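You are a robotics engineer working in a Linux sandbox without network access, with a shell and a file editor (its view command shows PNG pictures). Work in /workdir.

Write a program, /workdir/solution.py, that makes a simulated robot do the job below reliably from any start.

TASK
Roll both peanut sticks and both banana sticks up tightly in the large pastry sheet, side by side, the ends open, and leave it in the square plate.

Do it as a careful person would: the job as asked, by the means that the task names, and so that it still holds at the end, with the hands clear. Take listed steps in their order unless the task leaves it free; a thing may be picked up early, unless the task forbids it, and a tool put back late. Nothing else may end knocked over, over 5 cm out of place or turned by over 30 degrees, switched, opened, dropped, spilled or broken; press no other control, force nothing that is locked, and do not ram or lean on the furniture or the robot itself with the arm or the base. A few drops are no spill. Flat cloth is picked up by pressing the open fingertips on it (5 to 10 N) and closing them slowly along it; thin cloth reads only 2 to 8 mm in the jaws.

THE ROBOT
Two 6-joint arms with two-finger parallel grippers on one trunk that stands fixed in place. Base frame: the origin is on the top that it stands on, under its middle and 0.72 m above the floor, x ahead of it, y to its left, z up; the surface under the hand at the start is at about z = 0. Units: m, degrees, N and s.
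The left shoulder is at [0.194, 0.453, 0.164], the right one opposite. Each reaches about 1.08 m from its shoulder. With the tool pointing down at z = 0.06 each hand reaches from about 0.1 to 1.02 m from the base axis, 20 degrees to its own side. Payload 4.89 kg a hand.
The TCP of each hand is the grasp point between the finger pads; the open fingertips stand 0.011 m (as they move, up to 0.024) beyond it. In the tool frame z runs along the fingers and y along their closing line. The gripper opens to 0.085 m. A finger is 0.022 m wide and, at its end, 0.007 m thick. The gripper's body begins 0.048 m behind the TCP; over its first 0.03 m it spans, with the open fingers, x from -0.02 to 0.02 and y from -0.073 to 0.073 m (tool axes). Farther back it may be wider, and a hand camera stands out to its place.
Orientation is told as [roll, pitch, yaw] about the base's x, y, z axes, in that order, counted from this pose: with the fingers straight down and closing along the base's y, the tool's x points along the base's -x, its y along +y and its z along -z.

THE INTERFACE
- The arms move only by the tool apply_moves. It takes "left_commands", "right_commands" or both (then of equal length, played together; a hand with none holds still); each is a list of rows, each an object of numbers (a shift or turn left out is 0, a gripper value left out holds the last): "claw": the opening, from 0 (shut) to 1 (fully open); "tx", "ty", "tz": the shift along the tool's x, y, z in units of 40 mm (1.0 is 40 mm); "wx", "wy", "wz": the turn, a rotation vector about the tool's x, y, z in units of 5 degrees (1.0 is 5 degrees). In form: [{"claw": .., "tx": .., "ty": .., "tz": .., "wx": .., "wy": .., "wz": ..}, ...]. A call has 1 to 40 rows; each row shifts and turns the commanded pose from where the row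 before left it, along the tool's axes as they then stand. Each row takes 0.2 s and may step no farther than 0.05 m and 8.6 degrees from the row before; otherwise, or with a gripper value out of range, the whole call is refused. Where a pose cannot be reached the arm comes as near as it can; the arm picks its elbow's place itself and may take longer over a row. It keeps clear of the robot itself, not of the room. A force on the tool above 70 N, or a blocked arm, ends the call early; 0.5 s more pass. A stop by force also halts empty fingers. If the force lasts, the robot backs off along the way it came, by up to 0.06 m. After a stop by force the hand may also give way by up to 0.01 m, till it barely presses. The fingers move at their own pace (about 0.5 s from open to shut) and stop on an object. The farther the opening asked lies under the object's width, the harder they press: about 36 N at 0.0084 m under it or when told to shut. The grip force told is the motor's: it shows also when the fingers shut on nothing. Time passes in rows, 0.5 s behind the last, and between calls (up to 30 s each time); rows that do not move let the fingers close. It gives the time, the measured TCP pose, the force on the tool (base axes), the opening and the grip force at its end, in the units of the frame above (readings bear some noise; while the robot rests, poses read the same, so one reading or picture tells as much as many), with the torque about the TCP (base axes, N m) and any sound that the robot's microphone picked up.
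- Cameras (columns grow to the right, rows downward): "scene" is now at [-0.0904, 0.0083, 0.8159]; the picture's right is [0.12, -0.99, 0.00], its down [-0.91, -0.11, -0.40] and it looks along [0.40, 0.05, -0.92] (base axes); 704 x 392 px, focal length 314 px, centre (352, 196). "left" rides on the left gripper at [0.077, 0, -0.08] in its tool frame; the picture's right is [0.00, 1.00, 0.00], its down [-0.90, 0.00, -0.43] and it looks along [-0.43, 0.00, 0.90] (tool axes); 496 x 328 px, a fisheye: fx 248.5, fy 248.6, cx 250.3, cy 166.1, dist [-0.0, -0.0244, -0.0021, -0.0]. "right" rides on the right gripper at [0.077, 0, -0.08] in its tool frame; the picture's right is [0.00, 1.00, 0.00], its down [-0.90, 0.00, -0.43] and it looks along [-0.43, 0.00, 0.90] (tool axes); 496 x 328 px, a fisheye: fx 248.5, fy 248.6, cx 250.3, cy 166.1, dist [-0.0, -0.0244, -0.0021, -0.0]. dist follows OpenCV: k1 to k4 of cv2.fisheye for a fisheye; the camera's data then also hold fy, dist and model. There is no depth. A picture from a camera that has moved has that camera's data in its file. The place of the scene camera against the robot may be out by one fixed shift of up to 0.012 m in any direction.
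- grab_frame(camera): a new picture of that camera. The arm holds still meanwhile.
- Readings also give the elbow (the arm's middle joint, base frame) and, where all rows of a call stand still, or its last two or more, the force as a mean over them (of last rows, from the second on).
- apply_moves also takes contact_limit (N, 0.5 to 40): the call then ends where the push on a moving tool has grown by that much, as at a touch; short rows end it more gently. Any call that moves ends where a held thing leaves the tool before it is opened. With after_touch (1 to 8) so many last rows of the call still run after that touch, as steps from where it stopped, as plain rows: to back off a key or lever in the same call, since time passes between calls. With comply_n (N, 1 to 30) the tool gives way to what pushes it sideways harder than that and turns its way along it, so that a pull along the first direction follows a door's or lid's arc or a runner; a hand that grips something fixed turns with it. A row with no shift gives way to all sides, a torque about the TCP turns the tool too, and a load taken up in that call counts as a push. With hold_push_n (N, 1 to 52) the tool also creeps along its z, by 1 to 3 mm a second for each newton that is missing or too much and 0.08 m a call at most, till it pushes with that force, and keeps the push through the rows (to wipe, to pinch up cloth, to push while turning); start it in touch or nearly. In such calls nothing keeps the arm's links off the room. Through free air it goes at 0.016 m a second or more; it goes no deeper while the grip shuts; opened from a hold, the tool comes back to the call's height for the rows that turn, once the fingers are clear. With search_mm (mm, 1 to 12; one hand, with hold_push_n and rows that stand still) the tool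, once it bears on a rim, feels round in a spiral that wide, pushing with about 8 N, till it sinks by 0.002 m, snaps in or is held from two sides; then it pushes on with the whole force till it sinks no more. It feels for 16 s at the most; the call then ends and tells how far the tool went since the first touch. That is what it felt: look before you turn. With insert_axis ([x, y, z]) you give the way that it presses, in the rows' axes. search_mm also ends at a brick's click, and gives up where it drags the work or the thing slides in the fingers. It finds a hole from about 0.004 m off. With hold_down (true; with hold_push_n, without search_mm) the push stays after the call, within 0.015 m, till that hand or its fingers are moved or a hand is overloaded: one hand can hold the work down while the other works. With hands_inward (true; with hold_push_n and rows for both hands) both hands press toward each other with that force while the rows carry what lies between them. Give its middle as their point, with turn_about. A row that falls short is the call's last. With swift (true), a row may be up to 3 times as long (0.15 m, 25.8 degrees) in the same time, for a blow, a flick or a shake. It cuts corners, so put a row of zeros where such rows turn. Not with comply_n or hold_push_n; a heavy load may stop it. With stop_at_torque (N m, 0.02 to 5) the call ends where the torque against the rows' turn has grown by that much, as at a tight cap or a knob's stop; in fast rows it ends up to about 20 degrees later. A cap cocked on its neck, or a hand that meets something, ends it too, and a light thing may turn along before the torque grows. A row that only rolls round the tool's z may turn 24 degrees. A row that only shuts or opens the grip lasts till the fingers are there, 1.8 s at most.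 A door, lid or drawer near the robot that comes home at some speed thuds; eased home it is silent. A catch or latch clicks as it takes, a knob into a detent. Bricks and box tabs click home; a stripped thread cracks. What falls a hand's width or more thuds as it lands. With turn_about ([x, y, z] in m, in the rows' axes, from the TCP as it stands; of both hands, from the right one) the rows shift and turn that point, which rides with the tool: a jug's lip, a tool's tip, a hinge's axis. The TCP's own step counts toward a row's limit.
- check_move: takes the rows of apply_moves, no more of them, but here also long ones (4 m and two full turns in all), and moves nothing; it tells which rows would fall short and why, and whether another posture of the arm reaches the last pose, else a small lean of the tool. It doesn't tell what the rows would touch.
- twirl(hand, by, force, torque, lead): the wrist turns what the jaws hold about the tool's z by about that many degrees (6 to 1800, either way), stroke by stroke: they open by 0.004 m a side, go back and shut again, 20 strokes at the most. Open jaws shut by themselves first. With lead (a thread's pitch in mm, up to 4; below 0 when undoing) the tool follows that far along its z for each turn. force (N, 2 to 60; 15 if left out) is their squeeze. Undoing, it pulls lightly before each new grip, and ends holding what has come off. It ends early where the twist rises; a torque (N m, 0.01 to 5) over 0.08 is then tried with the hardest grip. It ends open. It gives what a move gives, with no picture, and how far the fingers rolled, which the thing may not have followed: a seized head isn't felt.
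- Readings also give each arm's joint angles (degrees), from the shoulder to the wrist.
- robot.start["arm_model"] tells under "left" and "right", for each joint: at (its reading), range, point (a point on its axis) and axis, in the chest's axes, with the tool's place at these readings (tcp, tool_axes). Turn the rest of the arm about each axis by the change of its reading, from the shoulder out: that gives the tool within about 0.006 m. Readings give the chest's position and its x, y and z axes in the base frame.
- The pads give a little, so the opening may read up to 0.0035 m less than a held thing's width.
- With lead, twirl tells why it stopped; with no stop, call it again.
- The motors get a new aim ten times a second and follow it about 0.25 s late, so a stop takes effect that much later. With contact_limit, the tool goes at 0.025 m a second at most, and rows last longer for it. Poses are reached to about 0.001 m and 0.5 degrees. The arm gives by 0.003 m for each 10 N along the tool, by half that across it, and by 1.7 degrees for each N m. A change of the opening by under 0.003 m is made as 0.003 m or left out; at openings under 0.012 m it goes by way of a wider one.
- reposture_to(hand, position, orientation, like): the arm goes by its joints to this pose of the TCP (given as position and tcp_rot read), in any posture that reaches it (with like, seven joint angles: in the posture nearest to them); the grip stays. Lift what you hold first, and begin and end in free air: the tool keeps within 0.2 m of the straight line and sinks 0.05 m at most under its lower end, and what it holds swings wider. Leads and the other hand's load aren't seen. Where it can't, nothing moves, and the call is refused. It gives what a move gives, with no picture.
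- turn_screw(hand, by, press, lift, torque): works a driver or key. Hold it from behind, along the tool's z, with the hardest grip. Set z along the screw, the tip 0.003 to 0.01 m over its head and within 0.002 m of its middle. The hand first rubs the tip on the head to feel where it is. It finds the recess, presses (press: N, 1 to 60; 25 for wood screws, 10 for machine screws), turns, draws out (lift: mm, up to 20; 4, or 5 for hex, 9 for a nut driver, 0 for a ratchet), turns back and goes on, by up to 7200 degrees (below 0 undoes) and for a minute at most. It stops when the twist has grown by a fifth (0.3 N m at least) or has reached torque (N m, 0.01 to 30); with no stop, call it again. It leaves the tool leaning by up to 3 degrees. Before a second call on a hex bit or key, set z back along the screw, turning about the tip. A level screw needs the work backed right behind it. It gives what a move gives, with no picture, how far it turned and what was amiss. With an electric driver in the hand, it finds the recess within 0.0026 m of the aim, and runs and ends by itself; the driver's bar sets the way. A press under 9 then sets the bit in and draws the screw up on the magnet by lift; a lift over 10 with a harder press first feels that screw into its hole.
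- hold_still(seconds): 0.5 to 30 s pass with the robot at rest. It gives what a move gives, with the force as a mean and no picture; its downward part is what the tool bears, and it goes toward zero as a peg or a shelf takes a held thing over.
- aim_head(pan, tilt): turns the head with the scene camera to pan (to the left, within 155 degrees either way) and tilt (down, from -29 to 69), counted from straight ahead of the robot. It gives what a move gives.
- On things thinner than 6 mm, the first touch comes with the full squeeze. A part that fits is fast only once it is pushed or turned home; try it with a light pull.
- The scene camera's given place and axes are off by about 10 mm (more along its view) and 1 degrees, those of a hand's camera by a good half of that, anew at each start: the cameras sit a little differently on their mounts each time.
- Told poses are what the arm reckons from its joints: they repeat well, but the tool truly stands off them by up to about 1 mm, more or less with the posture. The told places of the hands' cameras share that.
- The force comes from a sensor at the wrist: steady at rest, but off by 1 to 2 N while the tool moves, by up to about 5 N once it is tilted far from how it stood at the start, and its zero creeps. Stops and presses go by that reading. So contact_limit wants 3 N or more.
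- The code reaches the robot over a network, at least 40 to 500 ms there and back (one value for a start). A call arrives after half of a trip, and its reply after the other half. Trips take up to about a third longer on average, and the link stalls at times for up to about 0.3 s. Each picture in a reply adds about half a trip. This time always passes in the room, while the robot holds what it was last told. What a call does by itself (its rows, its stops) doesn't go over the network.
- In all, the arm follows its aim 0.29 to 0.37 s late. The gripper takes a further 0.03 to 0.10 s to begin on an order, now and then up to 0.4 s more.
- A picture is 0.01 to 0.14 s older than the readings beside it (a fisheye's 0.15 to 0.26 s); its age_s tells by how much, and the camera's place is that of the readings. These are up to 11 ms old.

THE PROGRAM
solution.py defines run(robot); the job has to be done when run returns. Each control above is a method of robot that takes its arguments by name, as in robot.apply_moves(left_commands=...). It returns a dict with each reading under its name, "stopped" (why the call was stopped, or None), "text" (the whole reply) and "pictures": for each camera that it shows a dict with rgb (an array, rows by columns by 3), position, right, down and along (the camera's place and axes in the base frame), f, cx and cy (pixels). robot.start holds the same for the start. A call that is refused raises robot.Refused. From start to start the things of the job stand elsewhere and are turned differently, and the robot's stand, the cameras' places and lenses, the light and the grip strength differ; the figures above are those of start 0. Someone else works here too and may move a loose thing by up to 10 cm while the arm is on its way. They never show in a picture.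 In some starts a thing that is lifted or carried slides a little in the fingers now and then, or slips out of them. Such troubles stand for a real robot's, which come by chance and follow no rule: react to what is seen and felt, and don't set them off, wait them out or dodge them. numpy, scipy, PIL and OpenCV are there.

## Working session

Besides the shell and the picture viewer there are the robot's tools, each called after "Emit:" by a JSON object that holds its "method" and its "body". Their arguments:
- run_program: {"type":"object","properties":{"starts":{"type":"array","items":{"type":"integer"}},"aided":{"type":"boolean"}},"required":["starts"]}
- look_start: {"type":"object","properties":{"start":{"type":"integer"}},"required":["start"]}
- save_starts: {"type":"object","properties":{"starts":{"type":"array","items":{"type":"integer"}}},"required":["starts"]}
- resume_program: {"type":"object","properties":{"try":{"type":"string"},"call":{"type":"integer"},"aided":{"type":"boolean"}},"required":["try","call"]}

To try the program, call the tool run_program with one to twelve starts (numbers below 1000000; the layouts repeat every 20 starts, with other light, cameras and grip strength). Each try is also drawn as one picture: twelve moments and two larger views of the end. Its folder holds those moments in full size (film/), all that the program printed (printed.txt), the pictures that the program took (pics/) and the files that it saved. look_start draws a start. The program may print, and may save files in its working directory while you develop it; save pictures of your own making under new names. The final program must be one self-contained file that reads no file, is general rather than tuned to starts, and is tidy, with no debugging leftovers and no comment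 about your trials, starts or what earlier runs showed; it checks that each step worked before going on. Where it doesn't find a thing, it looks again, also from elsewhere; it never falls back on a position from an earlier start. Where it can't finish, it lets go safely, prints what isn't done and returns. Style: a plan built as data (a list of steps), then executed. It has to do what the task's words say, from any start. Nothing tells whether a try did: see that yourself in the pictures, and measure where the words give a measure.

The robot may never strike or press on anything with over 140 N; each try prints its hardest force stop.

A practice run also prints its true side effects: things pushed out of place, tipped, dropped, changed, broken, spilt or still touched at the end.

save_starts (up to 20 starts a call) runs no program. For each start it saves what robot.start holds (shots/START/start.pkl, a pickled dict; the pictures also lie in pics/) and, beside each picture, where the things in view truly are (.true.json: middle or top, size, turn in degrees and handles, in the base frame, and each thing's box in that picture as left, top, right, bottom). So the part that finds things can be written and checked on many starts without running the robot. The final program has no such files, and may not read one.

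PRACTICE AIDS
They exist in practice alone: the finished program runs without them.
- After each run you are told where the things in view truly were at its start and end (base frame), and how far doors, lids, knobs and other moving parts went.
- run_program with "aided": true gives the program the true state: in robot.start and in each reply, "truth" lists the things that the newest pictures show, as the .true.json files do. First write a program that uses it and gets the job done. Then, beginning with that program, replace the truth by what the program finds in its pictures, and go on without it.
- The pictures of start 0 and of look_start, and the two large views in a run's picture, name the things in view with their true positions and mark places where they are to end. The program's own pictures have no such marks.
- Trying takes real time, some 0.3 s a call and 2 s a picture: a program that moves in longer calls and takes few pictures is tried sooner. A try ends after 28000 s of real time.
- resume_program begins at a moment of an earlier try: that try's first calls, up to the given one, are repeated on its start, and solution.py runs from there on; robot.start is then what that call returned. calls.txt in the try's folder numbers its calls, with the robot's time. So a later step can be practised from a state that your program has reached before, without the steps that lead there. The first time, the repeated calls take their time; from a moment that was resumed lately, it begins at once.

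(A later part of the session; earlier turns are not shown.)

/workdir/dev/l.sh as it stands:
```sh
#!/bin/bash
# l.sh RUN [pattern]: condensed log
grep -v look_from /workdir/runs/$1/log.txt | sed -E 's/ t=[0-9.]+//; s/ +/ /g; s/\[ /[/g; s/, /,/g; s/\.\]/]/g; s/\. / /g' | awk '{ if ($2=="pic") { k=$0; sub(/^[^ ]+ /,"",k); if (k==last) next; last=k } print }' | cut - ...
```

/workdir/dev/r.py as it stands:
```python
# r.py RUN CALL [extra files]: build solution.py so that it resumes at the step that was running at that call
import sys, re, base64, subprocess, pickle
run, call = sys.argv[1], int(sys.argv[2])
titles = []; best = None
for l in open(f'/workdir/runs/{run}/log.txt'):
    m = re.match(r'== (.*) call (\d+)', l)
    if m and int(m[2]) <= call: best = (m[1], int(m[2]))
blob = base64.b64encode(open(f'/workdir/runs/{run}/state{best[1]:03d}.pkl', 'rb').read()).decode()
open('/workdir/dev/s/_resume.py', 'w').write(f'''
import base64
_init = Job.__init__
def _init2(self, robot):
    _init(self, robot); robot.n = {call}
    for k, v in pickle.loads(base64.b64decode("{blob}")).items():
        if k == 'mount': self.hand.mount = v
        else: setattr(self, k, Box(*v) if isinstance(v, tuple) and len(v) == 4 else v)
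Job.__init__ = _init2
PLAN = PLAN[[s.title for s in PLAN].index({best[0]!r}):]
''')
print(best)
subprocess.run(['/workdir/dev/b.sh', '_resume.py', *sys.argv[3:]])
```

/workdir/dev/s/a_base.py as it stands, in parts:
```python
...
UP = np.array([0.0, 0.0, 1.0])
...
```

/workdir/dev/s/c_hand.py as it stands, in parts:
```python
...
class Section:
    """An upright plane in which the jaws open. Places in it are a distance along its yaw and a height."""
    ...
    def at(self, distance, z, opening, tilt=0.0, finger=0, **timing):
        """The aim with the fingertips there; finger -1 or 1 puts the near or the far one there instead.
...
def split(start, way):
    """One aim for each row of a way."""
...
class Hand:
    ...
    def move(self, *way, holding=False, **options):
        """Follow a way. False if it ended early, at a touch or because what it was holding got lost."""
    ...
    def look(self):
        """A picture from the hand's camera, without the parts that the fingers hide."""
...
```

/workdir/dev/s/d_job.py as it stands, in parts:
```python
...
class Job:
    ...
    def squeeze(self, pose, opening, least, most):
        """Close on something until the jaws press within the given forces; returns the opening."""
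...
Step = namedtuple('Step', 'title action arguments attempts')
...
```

```bash
cd /workdir; dev/l.sh 046_start312 200 | tail -60; ls runs/046_start312 runs/046_start312/film; python3 dev/sum.py runs/046_*
```

```text
== lay the banana sticks on them call 71
 seen a banana stick [B(242.8,170.9,4 y0.1 89.8x13.7) B(242.3,211.6,4 y0.6 90.8x14.3)]
[76] shift_sticks l5 p=[241.1 191.2 47.6] r=[0.2,20.0,0.3] F=[0.5,-0.6,0.9] w=66.4 g=0.0 
[77] descend l5 p=[241.3 190.8 26.1] r=[0.2,20.0,0.3] F=[0.2,-1.4,0.2] w=66.4 g=0.1 
[78] shift_sticks l8 p=[242.7 190.9 31.8] r=[0.1,19.9,0.3] F=[0.7,-1.2,0.6] w=34.4 g=0.0 
[79] squeeze l3 p=[243.4 190.6 31.7] r=[0.1,19.9,0.3] F=[0.6,-0.8,1.0] w=31.6 g=2.3 
[80] shift_sticks l14 p=[269 -2.6 53.2] r=[0.3,20.0,-0.6] F=[0.5,-0.7,0.3] w=31.6 g=2.7 
[81] shift_sticks l7 p=[269.2 -2.4 101.6] r=[0.3,20.0,-0.6] F=[0.4,-0.7,0.3] w=38.4 g=0.0 
[84] pic [[329,82,24],[210,82,24],[204,-108,8],[328,-113,7]] p[268 6 16]y0 p[267 -10 16]y0 b[269 6 33]y-1 b[269 -11 33]y-1
 seen a banana stick [B(267.7,5.3,25 y0.1 90.8x15.7) B(267.7,-10.7,25 y-0.2 90.8x16.1)]
== press the sticks together call 84
[85] clasp_pile l2 p=[268.4 -2.5 71.4] r=[0.2,0.0,-0.8] F=[-0.3,0.2,0.4] w=45.2 g=0.0 
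[86] descend l8 p=[268.6 -2.5 33.2] r=[0.1,0.0,-0.8] F=[-0.1,0.3,0.2] w=45.2 g=0.1 
[87] clasp_pile l2 p=[268.4 -2.8 34.4] r=[0.1,0.0,-0.8] F=[0.0,0.0,0.2] w=36.4 g=0.6 
[88] squeeze l3 p=[268.4 -2.8 34.3] r=[0.1,0.0,-0.8] F=[-0.2,-0.3,-0.1] w=32.8 g=0.8 
[89] squeeze l2 p=[269.1 -1.7 35.1] r=[0.1,0.0,-0.8] F=[-0.2,-0.5,0.1] w=35.6 g=0.1 
[90] squeeze l3 p=[267.7 -2.3 35.4] r=[0.1,-0.1,-0.8] F=[0.4,-0.3,0.1] w=32.3 g=3.8 
[91] clasp_pile l7 p=[267.3 -1.8 82 ] r=[0.1,-0.1,-0.8] F=[-0.1,-0.2,-0.3] w=39.2 g=0.1 
== wind the inner flap round the sticks call 91
[94] pic [[329,82,24],[210,82,24],[203,-108,8],[328,-113,7]] p[268 6 17]y-1 p[266 -11 17]y-1 b[269 6 33]y-1 b[268 -11 33]y-1
 seen the spread sheet [B(267.8,1.9,8 y-0.5 203.8x199.4) B(268.1,-16.5,8 y89.7 187.0x121.9) True]
[95] pinch_lip l13 p=[269.4 71.4 35.9] r=[-0.3,0.2,-0.3] F=[-0.4,-0.1,0.0] w=1.3 g=24.0 
[97] wind l15 p=[267 -32.6 61.3] r=[60.0,0.0,-0.6] F=[1.3,-1.1,-2.3] w=1.3 g=23.3 
[98] wind l12 p=[266.4 -21.8 99.8] r=[0.0,-0.4,-0.6] F=[-0.4,0.2,-0.3] w=13.6 g=0.1 
[101] pic [[327,-21,38],[207,-16,39],[203,-108,8],[328,-113,7]] p[268 6 17]y-1 p[266 -11 17]y-1 b[269 6 33]y-1 b[268 -11 33]y-1
 seen the pastry [94.32 22.65 0.00]
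== wind the outer flap round them call 101
 seen the hanging end -108.16
[105] scoop l6 p=[266.5 -113.5 34.9] r=[19.8,0.1,-0.9] F=[0.4,-0.5,-0.9] w=22.0 g=0.1 
[106] scoop l14 p=[266.3 -112.6 36.2] r=[34.6,0.2,-0.9] F=[0.9,-0.6,-1.7] w=1.3 g=24.5 
[107] check<wind left hand would fall short: row 13 (row 13: the arm would meet the robot's body; short by 0.01 m and 8.0 degrees; no clear posture
[108] check<wind left hand would fall short: row 12 (row 12: the arm would meet the robot's body; short by 0.004 m and 2.0 degrees; no clear postur
[110] wind l15 p=[268.5 46.8 63.1] r=[-45.1,0.0,-1.0] F=[-2.6,0.5,2.7] w=1.3 g=23.9 
[111] wind l10 p=[268.9 40 99.6] r=[-0.2,0.0,-0.7] F=[0.0,0.3,0.0] w=14.0 g=0.0 
[114] pic [[327,-20,39],[206,-15,40],[206,28,29],[330,27,27]] p[268 5 17]y-1 p[266 -11 17]y-1 b[269 5 33]y-1 b[267 -11 33]y-1
 seen the pastry [22.70 27.98 0.00]
== tighten the roll call 114
[116] tighten l4 p=[227.7 2 63.9] r=[-0.2,0.0,-0.8] F=[-0.1,-0.3,0.0] w=60.3 g=0.0 
[117] descend l7 p=[228 2.1 30.8] r=[-0.2,0.0,-0.7] F=[0.0,-0.3,0.2] w=60.3 g=0.1 
[118] tighten l11 p=[228.2 -1.6 81.7] r=[-0.3,0.0,-0.8] F=[0.1,-0.4,-0.4] w=44.4 g=0.0 
[120] tighten l4 p=[308.5 0.8 63.5] r=[-0.2,0.0,-0.8] F=[0.0,0.2,-0.1] w=60.3 g=0.0 
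[121] descend l7 p=[307.8 1.4 30.6] r=[-0.2,0.0,-0.8] F=[0.0,-0.1,0.2] w=60.3 g=0.1 
[122] tighten l11 p=[308.1 -2.6 81.9] r=[-0.3,0.0,-0.8] F=[0.1,-0.3,-0.2] w=44.4 g=0.1 
== find room in the plate call 122
[125] pic [[329,-21,37],[208,-20,39],[206,11,41],[329,16,41]] p[268 6 17]y0 p[266 -11 17]y-1 b[269 6 33]y0 b[267 -11 33]y-1
 seen the plate [B(481.3,-203.3,4 y2.7 268.9x268.9) <2266>]
 landing B(478.0,-206.5,4 y-45.9 0.0x0.0)
== put the roll in the plate call 125
 seen a closed roll B(270.1,-5.2,38 y1.3 126.1x43.4)
[129] serve l2 p=[268.1 1.5 81 ] r=[0.1,0.1,-0.6] F=[0.4,-0.4,0.3] w=52.4 g=0.0 
[130] descend l10 p=[268.6 1.2 32.9] r=[0.0,0.1,-0.6] F=[0.0,-0.4,0.3] w=52.4 g=0.1 
[131] serve l2 p=[268.3 -1.9 35 ] r=[0.0,0.1,-0.6] F=[0.2,-0.2,-0.5] w=40.5 g=0.1 
[132] squeeze l3 p=[268.2 -1.8 35.4] r=[0.0,0.1,-0.6] F=[0.0,-0.4,-0.4] w=34.4 g=4.8 
[133] go l13 p=[478.9 -205.6 83.9] r=[-0.2,0.0,-45.8] F=[-0.3,-0.3,-1.1] w=34.0 g=3.3 
[134] pic [[530,-241,126],[451,-147,122],[414,-165,82],[498,-249,122]] p[484 -199 96]y-46 p[470 -208 96]y-46 b[484 -199 112]y-46 b[471 -209 112]y-46
[135] go l4 p=[478.1 -206.7 31.2] r=[-0.2,0.0,-45.8] F=[0.0,-0.5,-0.8] w=34.0 g=3.4 
[136] carry_roll l6 p=[477.9 -206.8 81.9] r=[-0.2,0.0,-45.8] F=[-0.2,-1.1,-0.3] w=42.0 g=0.0 
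[139] pic [[507,-265,33],[423,-177,34],[397,-182,13],[450,-294,13]] p[483 -200 13]y-45 p[469 -210 13]y-45 b[483 -202 29]y-45 b[469 -212 29]y-46
 seen a closed roll B(468.0,-215.3,34 y132.6 119.3x70.1)
!! The roll lies in the plate.
runs/046_start312:
calls.txt
film
film.png
log.txt
pics
printed.txt
solution.py
state000.pkl
state003.pkl
state018.pkl
state021.pkl
state036.pkl
state043.pkl
state058.pkl
state071.pkl
state084.pkl
state091.pkl
state101.pkl
state114.pkl
state122.pkl
state125.pkl
v006_survey.pkl
v006_survey.png
v009_survey.pkl
v009_survey.png
v012_survey.pkl
v012_survey.png
v015_survey.pkl
v015_survey.png
v018_survey.pkl
v018_survey.png
v021_find_filling.pkl
v021_find_filling.png
v024_lay_sheet.pkl
v024_lay_sheet.png
v030_lay_sheet.pkl
v030_lay_sheet.png
v036_lay_sheet.pkl
v036_lay_sheet.png
v043_crimp_lip.pkl
v043_crimp_lip.png
v046_lay_sheet.pkl
v046_lay_sheet.png
v052_lay_sheet.pkl
v052_lay_sheet.png
v058_lay_sheet.pkl
v058_lay_sheet.png
v061_lay_pair.pkl
v061_lay_pair.png
v071_lay_pair.pkl
v071_lay_pair.png
v074_lay_pair.pkl
v074_lay_pair.png
v084_lay_pair.pkl
v084_lay_pair.png
v094_wind_inner_flap.pkl
v094_wind_inner_flap.png
v101_wind_inner_flap.pkl
v101_wind_inner_flap.png
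v104_wind_outer_flap.pkl
v104_wind_outer_flap.png
v114_wind_outer_flap.pkl
v114_wind_outer_flap.png
v125_choose_landing.pkl
v125_choose_landing.png
v128_serve.pkl
v128_serve.png
v134_serve.pkl
v134_serve.png
v139_serve.pkl
v139_serve.png
v142_serve.pkl
v142_serve.png
v145_serve.pkl
v145_serve.png
v148_serve.pkl
v148_serve.png
v151_serve.pkl
v151_serve.png
v154_endview.pkl
v154_endview.png

runs/046_start312/film:
00_0s.png
01_20s.png
02_37s.png
03_60s.png
04_78s.png
05_98s.png
06_113s.png
07_136s.png
08_160s.png
09_195s.png
10_236s.png
11_267s.png
## runs/046_start15 slides 3 regrips 6 ['!! The roll lies in the plate.']
   v104_wind sticks [[-1,8,-8],[-3,-8,-8],[-2,9,8],[-2,-8,8]] corners [[-14,15],[-13,15],[34,-3],[30,1]]
   v118_serv sticks [[-2,9,-8],[-2,-8,-8],[-1,9,8],[-1,-9,8]] corners [[-18,13],[-19,14],[26,-5],[27,-2]]
   v126_serv sticks [[-3,8,-10],[-1,-8,-8],[-3,8,8],[-6,-8,10]] corners [[-19,14],[-16,14],[25,4],[23,26]]
   v131_serv sticks [[1,10,-8],[2,-8,-8],[-1,7,8],[-2,-9,8]] corners [[-20,11],[-18,13],[21,12],[22,12]]
## runs/046_start301 slides 4 regrips 4 ['!! The roll lies in the plate.']
   v119_wind sticks [[-2,8,-8],[-3,-8,-8],[0,8,8],[-1,-8,8]] corners [[-13,15],[-12,15],[31,3],[33,6]]
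   v133_serv sticks [[-1,9,-8],[-2,-8,-8],[1,8,8],[0,-9,8]] corners [[-23,13],[-14,14],[30,3],[24,4]]
   v139_serv sticks [[-2,9,-8],[-3,-8,-8],[0,8,8],[-1,-9,8]] corners [[-23,11],[-15,14],[26,2],[21,5]]
   v144_serv sticks [[-3,8,-8],[-3,-8,-8],[0,8,8],[-1,-9,8]] corners [[-24,11],[-17,13],[27,2],[23,4]]
## runs/046_start305 slides 2 regrips 4 ['!! The roll lies in the plate.']
   v101_wind sticks [[-1,8,-8],[0,-9,-8],[-2,9,8],[-1,-8,8]] corners [[-8,16],[-13,16],[34,-5],[34,-3]]
   v115_serv sticks [[0,8,-8],[-1,-9,-8],[-1,9,8],[-2,-8,8]] corners [[-13,15],[-17,14],[27,-6],[28,-1]]
   v121_serv sticks [[-2,8,-9],[-2,-8,-8],[-3,8,8],[-4,-8,8]] corners [[-14,16],[-15,12],[29,-9],[21,-3]]
   v126_serv sticks [[-1,8,-8],[-2,-8,-8],[-1,8,8],[-3,-9,8]] corners [[-14,16],[-17,12],[26,-8],[23,-5]]
## runs/046_start306 slides 2 regrips 4 ['!! Could not put the roll in the plate: the roll does not lie in the plate.', '[140] descend l11 t=201.3 p=[ 440.2 -223.7   40.3] r=[0.3, -0.2, -44.7] F=[-0.5, -0.5, -0.4] w=48.4 g=0.1 stopped in row 11 (left hand): the force on the tool changed by as much as was asked; the commanded pose now l', '!! Could not put the roll in the plate: something is in the way of the fingers.', '!! The roll lies in the plate.']
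   v100_wind sticks [[1,8,-8],[-1,-8,-8],[1,9,8],[-1,-8,9]] corners [[-13,17],[-11,16],[34,1],[34,1]]
   v114_serv sticks [[1,8,-8],[0,-8,-8],[1,8,8],[-1,-9,9]] corners [[-20,15],[-17,15],[26,-2],[23,-4]]
   v120_serv sticks [[1,11,-10],[-1,-4,-15],[0,-2,4],[-2,-5,21]] corners [[-11,27],[-8,28],[18,11],[15,10]]
   v125_serv sticks [[3,22,-4],[2,1,-4],[3,11,10],[1,-35,-4]] corners [[-4,2],[-3,4],[-22,-2],[-11,-10]]
   v128_serv sticks [[3,22,-4],[2,1,-4],[3,11,10],[1,-35,-4]] corners [[-4,2],[-3,4],[-22,-2],[-11,-10]]
   v131_serv sticks [[3,22,-4],[2,1,-4],[3,11,10],[1,-35,-4]] corners [[-4,2],[-3,4],[-22,-2],[-11,-10]]
   v134_serv sticks [[3,22,-4],[2,1,-4],[3,11,10],[1,-35,-4]] corners [[-4,2],[-3,4],[-22,-2],[-11,-10]]
   v138_serv sticks [[3,22,-4],[2,1,-4],[3,11,10],[1,-35,-4]] corners [[-4,2],[-3,4],[-22,-2],[-11,-10]]
   v144_serv sticks [[5,26,-2],[4,-5,-2],[4,10,6],[2,-30,-2]] corners [[-11,2],[-9,4],[-16,-4],[-7,-10]]
   v147_serv sticks [[5,26,-2],[4,-5,-2],[4,10,6],[2,-30,-2]] corners [[-11,2],[-9,4],[-16,-4],[-7,-10]]
   v150_serv sticks [[5,26,-2],[4,-5,-2],[4,10,6],[2,-30,-2]] corners [[-11,2],[-9,4],[-16,-4],[-7,-10]]
   v153_serv sticks [[5,26,-2],[4,-5,-2],[4,10,6],[2,-30,-2]] corners [[-11,2],[-9,4],[-16,-4],[-7,-10]]
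## runs/046_start309 slides 3 regrips 4 ['!! The roll lies in the plate.']
   v107_wind sticks [[3,9,-8],[2,-8,-8],[1,8,8],[2,-8,8]] corners [[-13,16],[-7,15],[35,2],[36,0]]
   v121_serv sticks [[4,8,-8],[3,-9,-8],[2,9,8],[3,-9,8]] corners [[-19,15],[-12,14],[28,-3],[22,-6]]
   v127_serv sticks [[2,8,-8],[2,-8,-8],[1,8,8],[2,-9,8]] corners [[-20,14],[-15,14],[25,-3],[20,-5]]
   v132_serv sticks [[3,8,-8],[2,-8,-8],[1,8,8],[1,-8,8]] corners [[-20,15],[-13,15],[28,-3],[22,-5]]
## runs/046_start310 slides 2 regrips 4 ['!! The roll lies in the plate.']
   v098_wind sticks [[1,8,-8],[-1,-8,-8],[2,8,8],[0,-8,8]] corners [[-16,14],[-13,15],[30,2],[31,1]]
   v112_serv sticks [[0,8,-8],[-2,-8,-8],[1,8,8],[-1,-8,8]] corners [[-20,11],[-18,13],[27,4],[26,3]]
   v118_serv sticks [[0,8,-8],[-2,-8,-8],[1,8,8],[-1,-8,8]] corners [[-22,11],[-18,13],[24,2],[23,4]]
   v123_serv sticks [[0,8,-8],[-2,-8,-8],[1,8,8],[-1,-8,8]] corners [[-23,11],[-18,13],[27,4],[25,5]]
## runs/046_start312 slides 4 regrips 6 ['!! The roll lies in the plate.']
   v114_wind sticks [[1,8,-8],[-1,-8,-8],[2,8,8],[0,-8,8]] corners [[-16,14],[-13,15],[30,4],[31,2]]
   v128_serv sticks [[0,8,-8],[-2,-8,-8],[1,8,8],[-1,-8,8]] corners [[-18,12],[-18,14],[14,16],[18,16]]
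   v134_serv sticks [[6,8,-8],[3,-8,-8],[6,8,8],[5,-8,8]] corners [[12,22],[21,18],[-19,-22],[-17,18]]
   v139_serv sticks [[7,9,-8],[4,-8,-8],[8,8,8],[5,-9,8]] corners [[-20,12],[-17,13],[-39,-8],[-81,-8]]
   v142_serv sticks [[7,9,-8],[4,-8,-8],[8,8,8],[5,-9,8]] corners [[-20,12],[-17,13],[-39,-8],[-81,-8]]
   v145_serv sticks [[7,9,-8],[4,-8,-8],[8,8,8],[5,-9,8]] corners [[-20,12],[-17,13],[-39,-8],[-81,-8]]
   v148_serv sticks [[7,9,-8],[4,-8,-8],[8,8,8],[5,-9,8]] corners [[-20,12],[-17,13],[-39,-8],[-81,-8]]
   v151_serv sticks [[7,9,-8],[4,-8,-8],[8,8,8],[5,-9,8]] corners [[-20,12],[-17,13],[-39,-8],[-81,-8]]
## runs/046_start4 slides 3 regrips 4 ['!! The roll lies in the plate.']
   v112_wind sticks [[0,8,-8],[0,-8,-8],[-1,8,8],[-1,-8,8]] corners [[-17,14],[-13,15],[33,-1],[30,0]]
   v126_serv sticks [[-1,9,-8],[-1,-8,-8],[-2,8,8],[-2,-9,8]] corners [[-18,12],[-17,14],[29,-2],[26,-1]]
   v132_serv sticks [[-1,8,-8],[-1,-8,-8],[-2,8,8],[-2,-9,8]] corners [[-21,12],[-15,14],[26,-4],[23,-1]]
   v137_serv sticks [[-1,9,-8],[-1,-8,-8],[-2,8,8],[-2,-9,8]] corners [[-21,12],[-17,14],[28,-2],[23,-1]]
```

```bash
cd /workdir; python3 - <<'E'
import cv2, numpy as np
fs=['046_start312/v114_wind_outer_flap','046_start312/v128_serve','046_start312/v134_serve','046_start312/v139_serve','046_start306/v114_serve','046_start306/v120_serve','046_start306/v125_serve','046_start15/v131_serve','046_start4/v137_serve']
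ims=[cv2.imread('runs/'+f+'.png') for f in fs]
for i,f in zip(ims,fs): cv2.putText(i,f[4:],(5,15),0,0.5,(0,0,255),1)
cv2.imwrite('/tmp/a.png',np.vstack([np.hstack(ims[i:i+3]) for i in (0,3,6)]))
E
```

```text
(no output)
```

View /tmp/a.png

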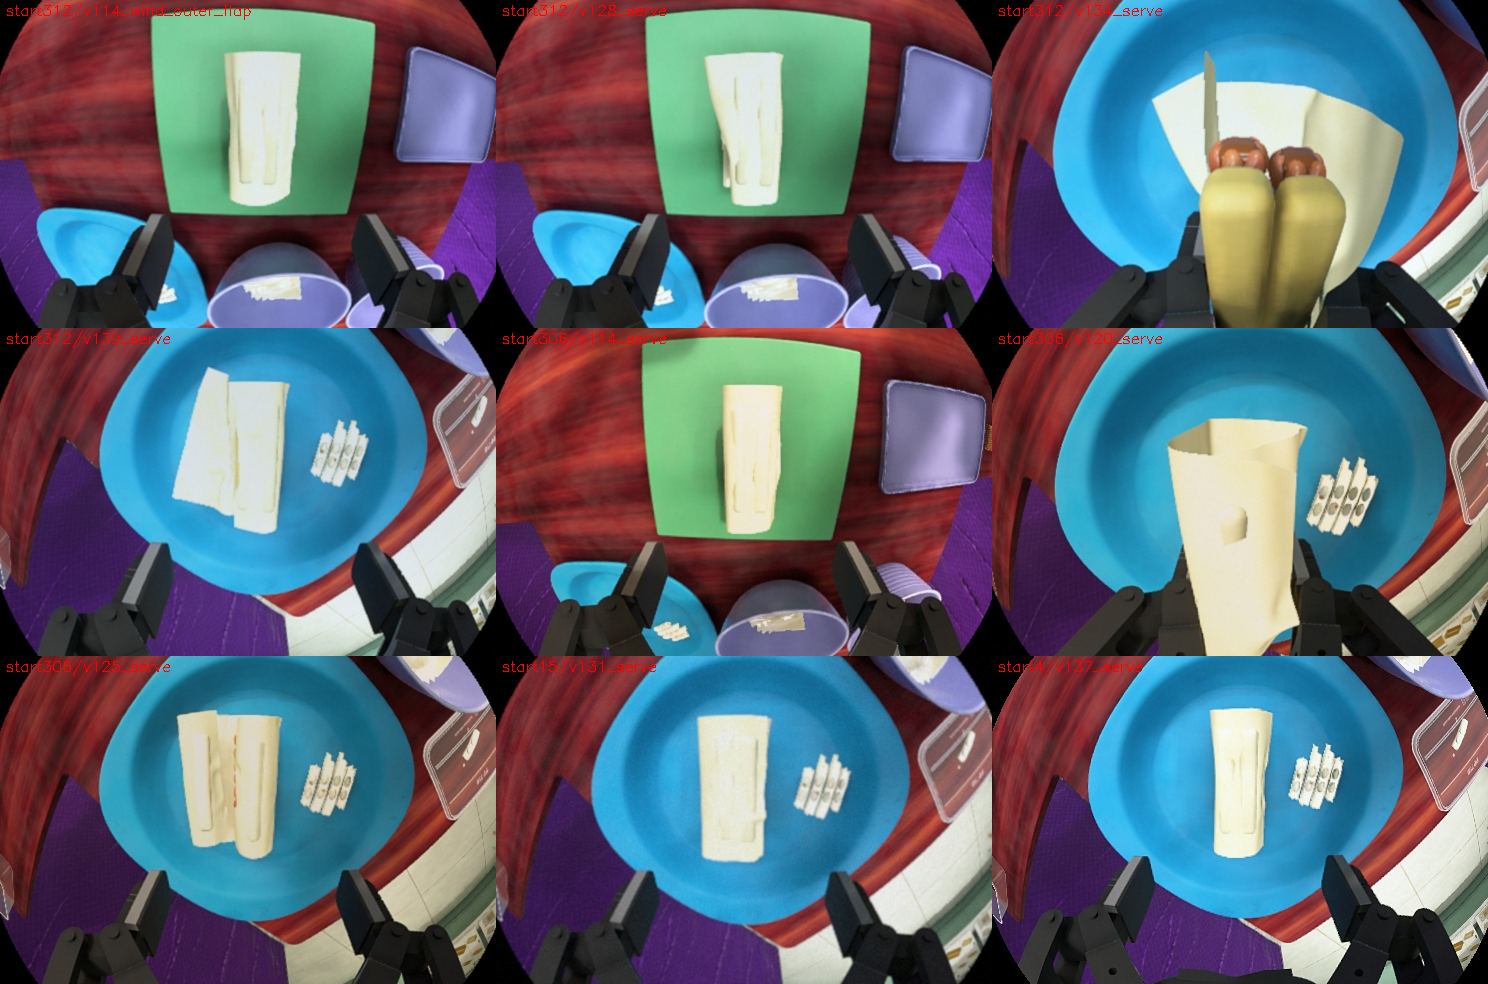

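```bash
cd /workdir; for r in runs/044_* runs/046_* runs/042_*; do echo $r; grep -A1 -E "^\[[0-9]+\] (go|carry_roll) l1[0-9]" $r/log.txt | sed -E 's/ +/ /g; s/\[ /[/g; s/, /,/g; s/\.\]/]/g; s/\. / /g; s/\[\[.*\]\]//' | cut -c1-170 | head -2; done; dev/l.sh 046_start306 200 | sed -n '/lay the peanut/,/carry_roll/p' | grep -v "seen\|descend"
```

```text
runs/044_start111
[139] go l13 t=197.2 p=[472.5 -153.9 82.4] r=[0.3,0.1,-46.5] F=[-0.2,0.2,-1.0] w=34.7 g=5.3 
[140] pic  p[479 -149 65]y-47 p[466 -159 65]y-47 b[480 -150 81]y-47 b[466 -159 81]y-47
runs/044_start128
[133] go l13 t=196.8 p=[474.4 -157.5 84.3] r=[-0.3,-0.2,-44.2] F=[1.0,0.2,-0.7] w=34.7 g=6.3 
[134] pic  p[480 -151 67]y-44 p[468 -163 67]y-44 b[480 -152 83]y-44 b[469 -163 83]y-44
runs/044_start200
[134] go l14 t=195.1 p=[424 -153.2 83.1] r=[0.1,-0.2,-46.0] F=[0.1,0.4,-0.8] w=34.7 g=7.1 
[135] pic  p[418 -136 66]y-46 p[406 -147 66]y-46 b[429 -148 82]y-47 b[417 -159 82]y-47
runs/044_start204
[147] go l13 t=220.8 p=[422.7 -154.2 84.8] r=[0.0,-0.2,-45.9] F=[-0.3,-1.3,-2.1] w=34.7 g=7.7 
[148] pic  p[428 -149 67]y-46 p[415 -159 67]y-46 b[429 -150 83]y-46 b[416 -159 83]y-46
runs/044_start207
[145] go l13 t=214.2 p=[424.6 -154 82.9] r=[-0.2,0.0,-45.8] F=[0.3,0.5,-0.8] w=34.8 g=6.6 
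[146] pic  p[425 -143 67]y-46 p[413 -154 68]y-46 b[426 -144 83]y-46 b[414 -155 84]y-46
runs/044_start213
[132] go l13 t=217.6 p=[422.3 -253.6 82.2] r=[-0.2,-0.1,-46.6] F=[0.0,0.7,-1.1] w=34.7 g=8.0 
[133] pic  p[427 -246 63]y-47 p[416 -258 63]y-47 b[428 -247 80]y-47 b[416 -259 80]y-47
runs/044_start214
[138] go l13 t=214.4 p=[424.3 -253.4 81.9] r=[0.0,0.3,-45.6] F=[-0.4,-0.2,-1.5] w=34.7 g=5.9 
[139] pic  p[428 -247 63]y-46 p[416 -258 63]y-46 b[429 -247 81]y-47 b[416 -258 79]y-47
runs/044_start215
[133] go l13 t=206.6 p=[472.5 -204.1 82.8] r=[0.1,-0.2,-46.3] F=[-0.8,0.7,-0.6] w=34.9 g=8.0 
[134] pic  p[485 -205 66]y-46 p[472 -215 66]y-46 b[477 -197 82]y-46 b[465 -208 82]y-46
runs/046_start15
[125] go l13 t=191.0 p=[473.3 -204.1 83.1] r=[0.1,0.1,-45.4] F=[0.2,-0.1,-0.8] w=34.3 g=9.0 
[126] pic  p[478 -197 66]y-46/13 p[467 -210 67]y-46/77 b[477 -197 83]y-46/174 b[464 -206 86]y-46/84
runs/046_start301
[138] go l13 t=258.7 p=[473.7 -153.3 84.2] r=[0.1,-0.1,-46.7] F=[-0.4,0.2,-1.0] w=35.0 g=5.6 
[139] pic  p[477 -144 68]y-47 p[464 -155 68]y-47 b[478 -146 84]y-47 b[465 -157 84]y-47
runs/046_start305
[120] go l13 t=225.5 p=[473.6 -153.9 82.9] r=[0.1,0.2,-46.1] F=[0.3,0.0,-1.6] w=34.8 g=7.8 
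[121] pic  p[479 -148 65]y-46 p[467 -159 66]y-46 b[478 -148 82]y-46 b[466 -158 82]y-46
runs/046_start306
[119] go l13 t=181.8 p=[473.5 -203.2 82.1] r=[-0.1,0.2,-45.7] F=[-0.8,0.2,-1.1] w=34.4 g=5.0 
[120] pic  p[480 -199 70]y-46/18 p[468 -208 65]y-46/18 b[470 -207 84]y-46/164 b[467 -208 101]y-46/91
runs/046_start309
[126] go l13 t=220.6 p=[471.8 -202.3 83.1] r=[0.0,0.0,-46.4] F=[-0.4,0.1,-0.9] w=34.8 g=6.2 
[127] pic  p[478 -198 66]y-47 p[466 -209 66]y-47 b[477 -197 82]y-47 b[465 -209 82]y-47
runs/046_start310
[117] go l13 t=183.8 p=[474.3 -155.4 83.3] r=[-0.2,0.1,-45.4] F=[-0.2,-0.2,-1.3] w=34.8 g=7.3 
[118] pic  p[479 -149 66]y-46 p[466 -159 66]y-46 b[479 -150 82]y-46 b[466 -160 82]y-46
runs/046_start312
[133] go l13 t=242.3 p=[478.9 -205.6 83.9] r=[-0.2,0.0,-45.8] F=[-0.3,-0.3,-1.1] w=34.0 g=3.3 
[134] pic  p[484 -199 96]y-46 p[470 -208 96]y-46 b[484 -199 112]y-46 b[471 -209 112]y-46
runs/046_start4
[131] go l13 t=214.1 p=[424.5 -153.3 83.9] r=[-0.1,-0.1,-46.1] F=[-0.7,0.3,-1.6] w=34.8 g=5.4 
[132] pic  p[430 -147 67]y-46 p[418 -158 67]y-46 b[429 -146 83]y-46 b[417 -158 83]y-46
runs/042_start2
runs/042_start3
== lay the peanut sticks on the sheet call 46
[51] shift_sticks l4 p=[241.5 272.9 48.4] r=[0.2,20.3,0.7] F=[0.5,0.1,0.0] w=66.4 g=0.0 
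[53] shift_sticks l8 p=[244.3 273.5 32.2] r=[-0.1,19.8,0.6] F=[0.8,0.3,-0.7] w=34.0 g=0.1 
[54] squeeze l3 p=[244.3 273.5 32.3] r=[-0.1,19.8,0.6] F=[0.9,-0.4,-0.3] w=32.4 g=5.1 
[55] shift_sticks l15 p=[248.9 5.2 39 ] r=[0.1,19.8,-6.1] F=[0.4,-0.2,-0.6] w=32.4 g=4.1 
[56] shift_sticks l7 p=[248.7 4.8 86.1] r=[-0.4,19.9,-6.2] F=[0.8,-0.1,-0.8] w=38.0 g=0.2 
[59] pic [[316,81,23],[199,89,30],[173,-99,7],[297,-113,8]] p[249 13 17]y-6 p[246 -3 17]y-6 b[243 212 12]y0 b[243 171 12]y0
== lay the banana sticks on them call 59
[64] shift_sticks l5 p=[242.1 192.5 48.7] r=[0.1,20.2,0.3] F=[0.4,-0.6,-0.1] w=66.4 g=0.0 
[66] shift_sticks l8 p=[243.9 191.1 31.9] r=[0.1,20.1,0.2] F=[-0.1,-0.4,-1.0] w=34.0 g=0.0 
[67] squeeze l3 p=[243.9 191.1 32.1] r=[0.1,20.1,0.2] F=[-0.3,-0.1,0.2] w=31.2 g=4.2 
[68] shift_sticks l14 p=[247.8 3.5 54 ] r=[0.0,19.8,-6.5] F=[0.9,0.1,-0.5] w=31.2 g=3.6 
[69] shift_sticks l7 p=[248.8 5.1 102.3] r=[0.2,20.2,-5.9] F=[0.6,0.3,-0.7] w=38.0 g=0.1 
[72] pic [[316,81,23],[199,89,30],[173,-99,7],[297,-113,8]] p[249 13 16]y-6 p[246 -3 16]y-6 b[247 11 33]y-6 b[246 -5 33]y-6
== press the sticks together call 72
[73] clasp_pile l2 p=[247.7 4.9 71.2] r=[0.0,-0.2,-6.3] F=[-0.1,0.2,-0.3] w=45.2 g=0.0 
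[75] clasp_pile l2 p=[247.6 4.9 34 ] r=[0.0,-0.2,-6.3] F=[-0.2,0.4,-0.4] w=36.8 g=0.1 
[76] squeeze l3 p=[247.6 4.9 33.9] r=[0.0,-0.2,-6.3] F=[-0.6,0.6,-0.2] w=32.8 g=3.4 
[77] clasp_pile l7 p=[247.9 4.5 83 ] r=[0.2,0.2,-6.3] F=[-0.3,0.1,-1.0] w=38.8 g=0.0 
== wind the inner flap round the sticks call 77
[80] pic [[316,81,23],[199,89,30],[173,-99,7],[297,-113,8]] p[249 13 17]y-6 p[246 -4 17]y-6 b[249 13 33]y-6 b[245 -4 34]y-6/45
[81] pinch_lip l13 p=[256.3 78.4 35.5] r=[0.0,-0.1,-6.5] F=[-1.1,0.4,-0.8] w=1.2 g=34.7 
[83] wind l15 p=[244 -25.6 61.9] r=[59.8,0.0,-6.3] F=[1.1,-1.1,0.6] w=1.2 g=34.9 
[84] wind l12 p=[245.6 -15.2 99.6] r=[0.1,0.0,-6.6] F=[0.2,-0.1,-0.6] w=14.0 g=0.1 
[87] pic [[305,-16,41],[186,-1,41],[173,-99,7],[297,-113,8]] p[249 13 17]y-6 p[246 -4 17]y-6 b[249 14 33]y-6 b[245 -4 34]y-6/45
== wind the outer flap round them call 87
[91] scoop l6 p=[236.3 -109.3 34.2] r=[19.9,0.1,-6.0] F=[0.4,-0.9,0.3] w=22.0 g=0.0 
[92] scoop l14 p=[235.5 -108.7 35.8] r=[35.2,0.0,-6.4] F=[0.7,-0.7,0.3] w=1.2 g=35.3 
[93] check<wind left hand would fall short: row 13 (row 13: the arm would meet the robot's body; short by 0.011 m and 8.0 degrees; no clear postur
[94] check<wind left hand would fall short: row 12 (row 12: the arm would meet the robot's body; short by 0.003 m and 2.0 degrees; no clear postur
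[96] wind l15 p=[253.7 57.2 64 ] r=[-44.7,-0.1,-6.3] F=[-1.4,1.2,-0.4] w=1.2 g=34.3 
[97] wind l10 p=[252.6 49.8 100 ] r=[0.1,0.0,-6.3] F=[-0.8,0.4,-0.7] w=14.4 g=0.1 
[100] pic [[305,-15,42],[186,0,41],[189,45,26],[312,32,26]] p[249 12 17]y-6 p[245 -4 17]y-6 b[249 13 33]y-6 b[245 -4 34]y-6/45
== tighten the roll call 100
[102] tighten l4 p=[208.5 13.2 64.2] r=[0.2,-0.1,-6.2] F=[-0.4,0.2,-0.2] w=60.0 g=0.0 
[104] tighten l11 p=[208 9 82.6] r=[0.2,-0.1,-6.3] F=[-0.4,0.3,-0.7] w=43.6 g=0.0 
[106] tighten l4 p=[288.6 3.9 64.6] r=[0.2,-0.1,-6.3] F=[-0.6,0.1,0.1] w=59.6 g=0.0 
[108] tighten l11 p=[286.9 0.6 81.3] r=[0.2,-0.1,-6.3] F=[0.0,0.2,-0.5] w=44.0 g=0.0 
== find room in the plate call 108
[111] pic [[304,-20,40],[185,-5,40],[189,38,23],[311,22,21]] p[249 14 17]y-6 p[246 -2 17]y-6 b[249 14 33]y-7 b[245 -3 34]y-7/45
 landing B(473.7,-203.5,4 y-45.7 0.0x0.0)
== put the roll in the plate call 111
[115] serve l2 p=[248.8 8.1 81.2] r=[-0.2,-0.1,-6.5] F=[-0.2,-0.3,0.0] w=52.0 g=0.1 
[117] serve l2 p=[247.4 4.7 34.1] r=[-0.1,0.0,-6.0] F=[-0.4,-0.1,-0.5] w=40.0 g=0.0 
[118] squeeze l3 p=[247.9 5.2 35.1] r=[-0.1,0.0,-6.0] F=[-0.2,0.2,-1.4] w=34.4 g=6.0 
[119] go l13 p=[473.5 -203.2 82.1] r=[-0.1,0.2,-45.7] F=[-0.8,0.2,-1.1] w=34.4 g=5.0 
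[120] pic [[504,-255,107],[424,-168,108],[449,-156,91],[520,-234,90]] p[480 -199 70]y-46/18 p[468 -208 65]y-46/18 b[470 -207 84]y-46/164 b[467 -208 101]y-46/91
[121] go l4 p=[474.1 -203.5 31.7] r=[-0.1,0.1,-45.7] F=[-0.8,0.5,-0.6] w=34.4 g=5.4 
[122] carry_roll l6 p=[474 -203.5 82.8] r=[-0.1,0.1,-45.7] F=[-0.2,0.2,-0.8] w=42.4 g=0.1 
```

```bash
cd /workdir; cat dev/s/x1.py; cat dev/b.sh; sed -n 128,137p runs/046_start312/calls.txt | cut -c1-260; cat runs/046_start312/printed.txt | head -30
```

```text
def _t(self):
    hand, z = self.hand, BOARD + 4
    for along in (-42, 42):
        section = Section(self.roll.point(along), self.roll.yaw + 90)
        above = hand.route(section.at(4, 60, 60))
        hand.move(*above, section.at(4, 45, 60))
        self.descend(section.at(4, z, 60), 0); hand.look()
        hand.move(section.at(3, z, 54), section.at(2, z, 48), section.at(1, z, 42)); hand.look()
        hand.move(section.at(0, z, 35.5, rows=4)); hand.look()
        hand.move(section.at(0, z, 44, rows=2)); hand.look()
        hand.move(section.at(0, 60, 44, pace=16)); hand.look()
    hand.look_at(self.roll.centre, 140, self.roll.yaw)
PLAN = [Step('t', _t, (), 1)]
#!/bin/bash
# b.sh [final]: build solution.py
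cd /workdir/dev/s; if [ "$1" = final ]; then cat a_base.py b_vision.py c_hand.py d_job.py; else cat a_base.py b_vision.py c_hand.py d_job.py hook.py "$@"; fi > ../../solution.py
python3 -m py_compile ../../solution.py && (python3 -m pyflakes ../../solution.py 2>/dev/null; wc -l ../../solution.py; date)
128 230.9 s grab_frame
129 232.5 s apply_moves
130 235.5 s apply_moves
131 236.9 s apply_moves
132 238.7 s apply_moves
133 242.3 s apply_moves
134 242.6 s grab_frame
135 244.7 s apply_moves
136 247.1 s apply_moves
137 247.5 s check_move
The roll lies in the plate.
```

```bash
cd /workdir; cat > dev/s/x1.py <<'E'
def _t(self):
    hand = self.hand
    section = Section(self.roll.centre, self.roll.yaw + 90)
    o = self.squeeze(partial(section.at, 0, 12), 34.8 - 6 / self.stiffness, 4.2, 10); hand.look()
    held = hand.aim._replace(opening=o)
    hand.move(*[held._replace(position=held.position + rise * UP, rows=rows) for rise, rows in ((8, 1), (48, 3))]); hand.look()
    a = hand.aim
    b = Section(self.landing.centre, self.landing.yaw + 90).at(0, 60, o)
    for pace in (12, 12, 40, 40, 40):
        for s in np.array_split(np.arange(len(split(a, [b._replace(pace=pace)]))), 2):
            st = split(a, [b._replace(pace=pace)])
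            hand.move(*[st[i] for i in s]); hand.look()
        a, b = b, a
PLAN = [Step('t', _t, (), 1)]
E
python3 dev/r.py 046_start312 131 x1.py
```

```text
1206 ../../solution.py
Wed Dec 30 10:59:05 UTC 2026
('put the roll in the plate', 125)
```

Emit:
{"method": "resume_program", "body": {"try": "046_start312", "call": 131, "aided": true}}

```text
start 312: the program ran to its end; ended at 272 s after 24 calls; force stops 0; side effects: bananastick is still touched; big wrapper is still touched; picture: runs/047_start312/film.png
truly, at the start (base frame, m): plate top [0.485, -0.203, 0.004], turned 90.0 degrees; large pastry sheet middle [0.269, 0.002, 0.008], its own corners [[0.171, 0.066, 0.008], [0.169, -0.059, 0.008], [0.367, -0.062, 0.008], [0.369, 0.063, 0.008]], 100% lying open; peanut stick middle [0.243, 0.294, 0.012], turned 0.0 degrees; peanut stick middle [0.243, 0.253, 0.012], turned 0.0 degrees; banana stick middle [0.243, 0.212, 0.012], turned 0.0 degrees; banana stick middle [0.243, 0.171, 0.012], turned 0.0 degrees; wide bowl middle [0.462, 0.023, 0.041], turned 90.0 degrees; pastry brush middle [0.245, 0.44, 0.006], turned -94.0 degrees; pastry wrapper middle [0.462, 0.015, 0.01], its own corners [[0.491, 0.004, 0.012], [0.475, 0.04, 0.008], [0.436, 0.028, 0.006], [0.453, -0.016, 0.01]], 100% lying open; pastry wrapper middle [0.462, 0.018, 0.009], its own corners [[0.487, 0.001, 0.011], [0.484, 0.044, 0.006], [0.439, 0.032, 0.006], [0.437, -0.007, 0.006]], 100% lying open; pastry wrapper middle [0.469, 0.016, 0.01], its own corners [[0.505, 0.012, 0.014], [0.477, 0.047, 0.006], [0.435, 0.021, 0.006], [0.457, -0.016, 0.01]], 100% lying open; pastry wrapper middle [0.466, 0.003, 0.009], its own corners [[0.494, -0.014, 0.015], [0.487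, 0.025, 0.008], [0.439, 0.019, 0.005], [0.443, -0.019, 0.01]], 100% lying open; pastry wrapper middle [0.483, 0.01, 0.011], its own corners [[0.51, -0.009, 0.022], [0.496, 0.035, 0.009], [0.455, 0.027, 0.008], [0.466, -0.011, 0.01]], 100% lying open; pastry wrapper middle [0.464, -0.006, 0.006], its own corners [[0.485, -0.014, 0.007], [0.466, 0.022, 0.004], [0.442, 0.002, 0.004], [0.461, -0.031, 0.019]], 100% lying open; peanut middle [0.43, 0.148, 0.023], turned 103.0 degrees; pastry wrapper middle [0.48, 0.016, 0.009], its own corners [[0.514, -0.002, 0.023], [0.493, 0.041, 0.008], [0.448, 0.034, 0.006], [0.462, -0.007, 0.008]], 100% lying open
truly, at the end (base frame, m): plate top [0.485, -0.203, 0.004], turned 90.0 degrees; large pastry sheet middle [0.475, -0.208, 0.074], its own corners [[0.528, -0.243, 0.126], [0.453, -0.146, 0.122], [0.413, -0.166, 0.082], [0.496, -0.25, 0.122]], 28% lying open; peanut stick middle [0.482, -0.2, 0.097], turned -46.0 degrees; peanut stick middle [0.469, -0.209, 0.096], turned -46.0 degrees; banana stick middle [0.483, -0.201, 0.113], turned -46.0 degrees; banana stick middle [0.47, -0.211, 0.112], turned -46.0 degrees; square plate middle [0.485, -0.203, 0.018], turned 90.0 degrees; peanut roll middle [0.519, -0.167, 0.009], turned 123.0 degrees; peanut roll middle [0.526, -0.156, 0.009], turned 123.0 degrees; peanut roll middle [0.536, -0.149, 0.009], turned 123.0 degrees; peanut roll middle [0.544, -0.143, 0.011], turned 126.0 degrees; pastry wrapper middle [0.475, -0.001, 0.008], its own corners [[0.499, -0.016, 0.019], [0.501, 0.021, 0.006], [0.445, 0.015, 0.005], [0.454, -0.022, 0.01]], 100% lying open; pastry wrapper middle [0.466, 0.003, 0.009], its own corners [[0.494, -0.014, 0.015], [0.487, 0.025, 0.008], [0.439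, 0.019, 0.005], [0.443, -0.019, 0.01]], 100% lying open; pastry wrapper middle [0.483, 0.01, 0.011], its own corners [[0.51, -0.009, 0.022], [0.496, 0.035, 0.009], [0.455, 0.027, 0.008], [0.466, -0.011, 0.01]], 100% lying open; pastry wrapper middle [0.462, 0.015, 0.01], its own corners [[0.491, 0.004, 0.012], [0.475, 0.04, 0.008], [0.436, 0.028, 0.006], [0.453, -0.016, 0.01]], 100% lying open; pastry wrapper middle [0.469, 0.016, 0.01], its own corners [[0.505, 0.012, 0.014], [0.477, 0.047, 0.006], [0.435, 0.021, 0.006], [0.457, -0.016, 0.01]], 100% lying open
The roll lies in the plate.
```

```bash
cd /workdir; dev/l.sh 047_start312 220; cat runs/047_start312/calls.txt | tail -25
```

```text
== t call 131
[132] squeeze l3 p=[267.8 -2.7 35.2] r=[0.0,0.1,-1.1] F=[-0.1,-0.1,-0.2] w=34.4 g=4.8 
[133] pic [[327,-23,38],[206,-18,40],[194,-20,34],[313,3,50]] p[268 5 18]y-1 p[265 -11 18]y-1 b[269 5 35]y-1 b[266 -11 35]y-1
[134] _t l4 p=[268 -2.8 83.4] r=[0.0,0.1,-1.1] F=[-0.1,-0.1,-1.6] w=34.4 g=4.4 
[135] pic [[328,-7,113],[207,-3,112],[194,-21,81],[312,-18,121]] p[268 5 82]y-1 p[265 -11 82]y-1 b[268 5 98]y-1 b[266 -11 98]y-1
[136] _t l13 p=[376.8 -109 83.8] r=[-0.4,-0.3,-24.2] F=[-0.2,-0.9,-1.0] w=34.0 g=3.0 
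[137] pic [[437,-123,125],[330,-64,121],[302,-96,82],[410,-142,121]] p[379 -101 96]y-24 p[370 -115 95]y-24 b[380 -102 112]y-24 b[371 -116 112]y-24
[138] _t l12 p=[477.5 -207.1 83.5] r=[0.1,-0.4,-45.8] F=[-0.3,-0.3,-1.4] w=34.0 g=3.0 
[139] pic [[528,-242,126],[451,-146,121],[412,-166,81],[496,-250,122]] p[482 -200 96]y-46 p[469 -210 96]y-46 b[483 -201 113]y-46 b[470 -211 112]y-46
[140] _t l13 p=[369 -100.3 83.3] r=[-0.3,0.1,-22.7] F=[-0.4,-0.9,-1.1] w=34.0 g=3.1 
[141] pic [[430,-113,125],[321,-56,121],[293,-89,82],[403,-133,121]] p[371 -92 96]y-23 p[362 -106 95]y-23 b[372 -93 113]y-23 b[364 -107 112]y-23
[142] _t l12 p=[268 -1.7 83.2] r=[0.1,-0.1,-1.0] F=[0.3,-0.8,-1.0] w=34.0 g=3.6 
[143] pic [[329,8,124],[207,19,121],[194,-20,81],[312,-20,121]] p[267 6 96]y-1 p[264 -10 95]y-1 b[268 6 112]y-1 b[266 -11 111]y-1
[144] _t l4 p=[373 -104.3 84.1] r=[-0.4,0.0,-23.5] F=[-0.1,-0.6,-1.2] w=34.0 g=3.4 
[145] pic [[434,-118,125],[326,-59,121],[298,-92,82],[407,-137,121]] p[375 -96 96]y-23 p[366 -110 96]y-23 b[376 -97 113]y-24 b[368 -111 112]y-24
[146] _t l4 p=[477.6 -206.8 83.2] r=[-0.3,0.0,-45.9] F=[-0.4,-0.2,-1.1] w=34.0 g=3.9 
[147] pic [[528,-242,125],[453,-146,121],[413,-166,82],[496,-250,121]] p[483 -200 96]y-46 p[469 -209 96]y-46 b[483 -201 113]y-46 b[470 -211 112]y-46
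[148] _t l4 p=[372.7 -104.3 83.8] r=[-0.3,-0.1,-23.6] F=[0.2,-1.0,-1.2] w=34.0 g=3.8 
[149] pic [[433,-118,125],[326,-59,121],[297,-92,82],[407,-138,121]] p[375 -96 96]y-23 p[366 -110 95]y-23 b[375 -97 113]y-24 b[367 -111 112]y-24
[150] _t l4 p=[267.7 -1.7 82.9] r=[-0.1,-0.1,-1.1] F=[0.1,-0.6,-1.4] w=34.0 g=3.9 
[151] pic [[329,8,124],[207,20,121],[194,-20,81],[312,-20,121]] p[267 6 96]y-1 p[264 -10 95]y-1 b[268 6 112]y-1 b[265 -11 111]y-1
[152] _t l4 p=[373.4 -104.3 83.8] r=[0.0,0.1,-23.3] F=[0.1,-0.6,-1.6] w=34.0 g=3.1 
[153] pic [[434,-118,125],[326,-59,122],[298,-93,82],[407,-138,122]] p[375 -96 97]y-23 p[366 -110 96]y-23 b[376 -97 113]y-23 b[368 -111 112]y-23
[154] _t l4 p=[476.9 -206.6 83.1] r=[-0.3,0.0,-46.0] F=[-0.5,-0.7,-1.5] w=34.0 g=3.4 
[155] pic [[528,-243,126],[453,-146,122],[413,-166,82],[496,-250,122]] p[482 -200 97]y-46 p[469 -209 96]y-46 b[483 -201 113]y-46 b[470 -211 112]y-46
!! The roll lies in the plate.
131 236.9 s apply_moves
132 238.5 s apply_moves
133 238.8 s grab_frame
134 240.8 s apply_moves
135 241.1 s grab_frame
136 245.2 s apply_moves
137 245.6 s grab_frame
138 249.2 s apply_moves
139 249.7 s grab_frame
140 253.5 s apply_moves
141 253.8 s grab_frame
142 257.4 s apply_moves
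143 257.8 s grab_frame
144 259.8 s apply_moves
145 260.1 s grab_frame
146 262.1 s apply_moves
147 262.4 s grab_frame
148 264.4 s apply_moves
149 264.6 s grab_frame
150 266.6 s apply_moves
151 267.0 s grab_frame
152 269.0 s apply_moves
153 269.3 s grab_frame
154 271.2 s apply_moves
155 271.6 s grab_frame
```

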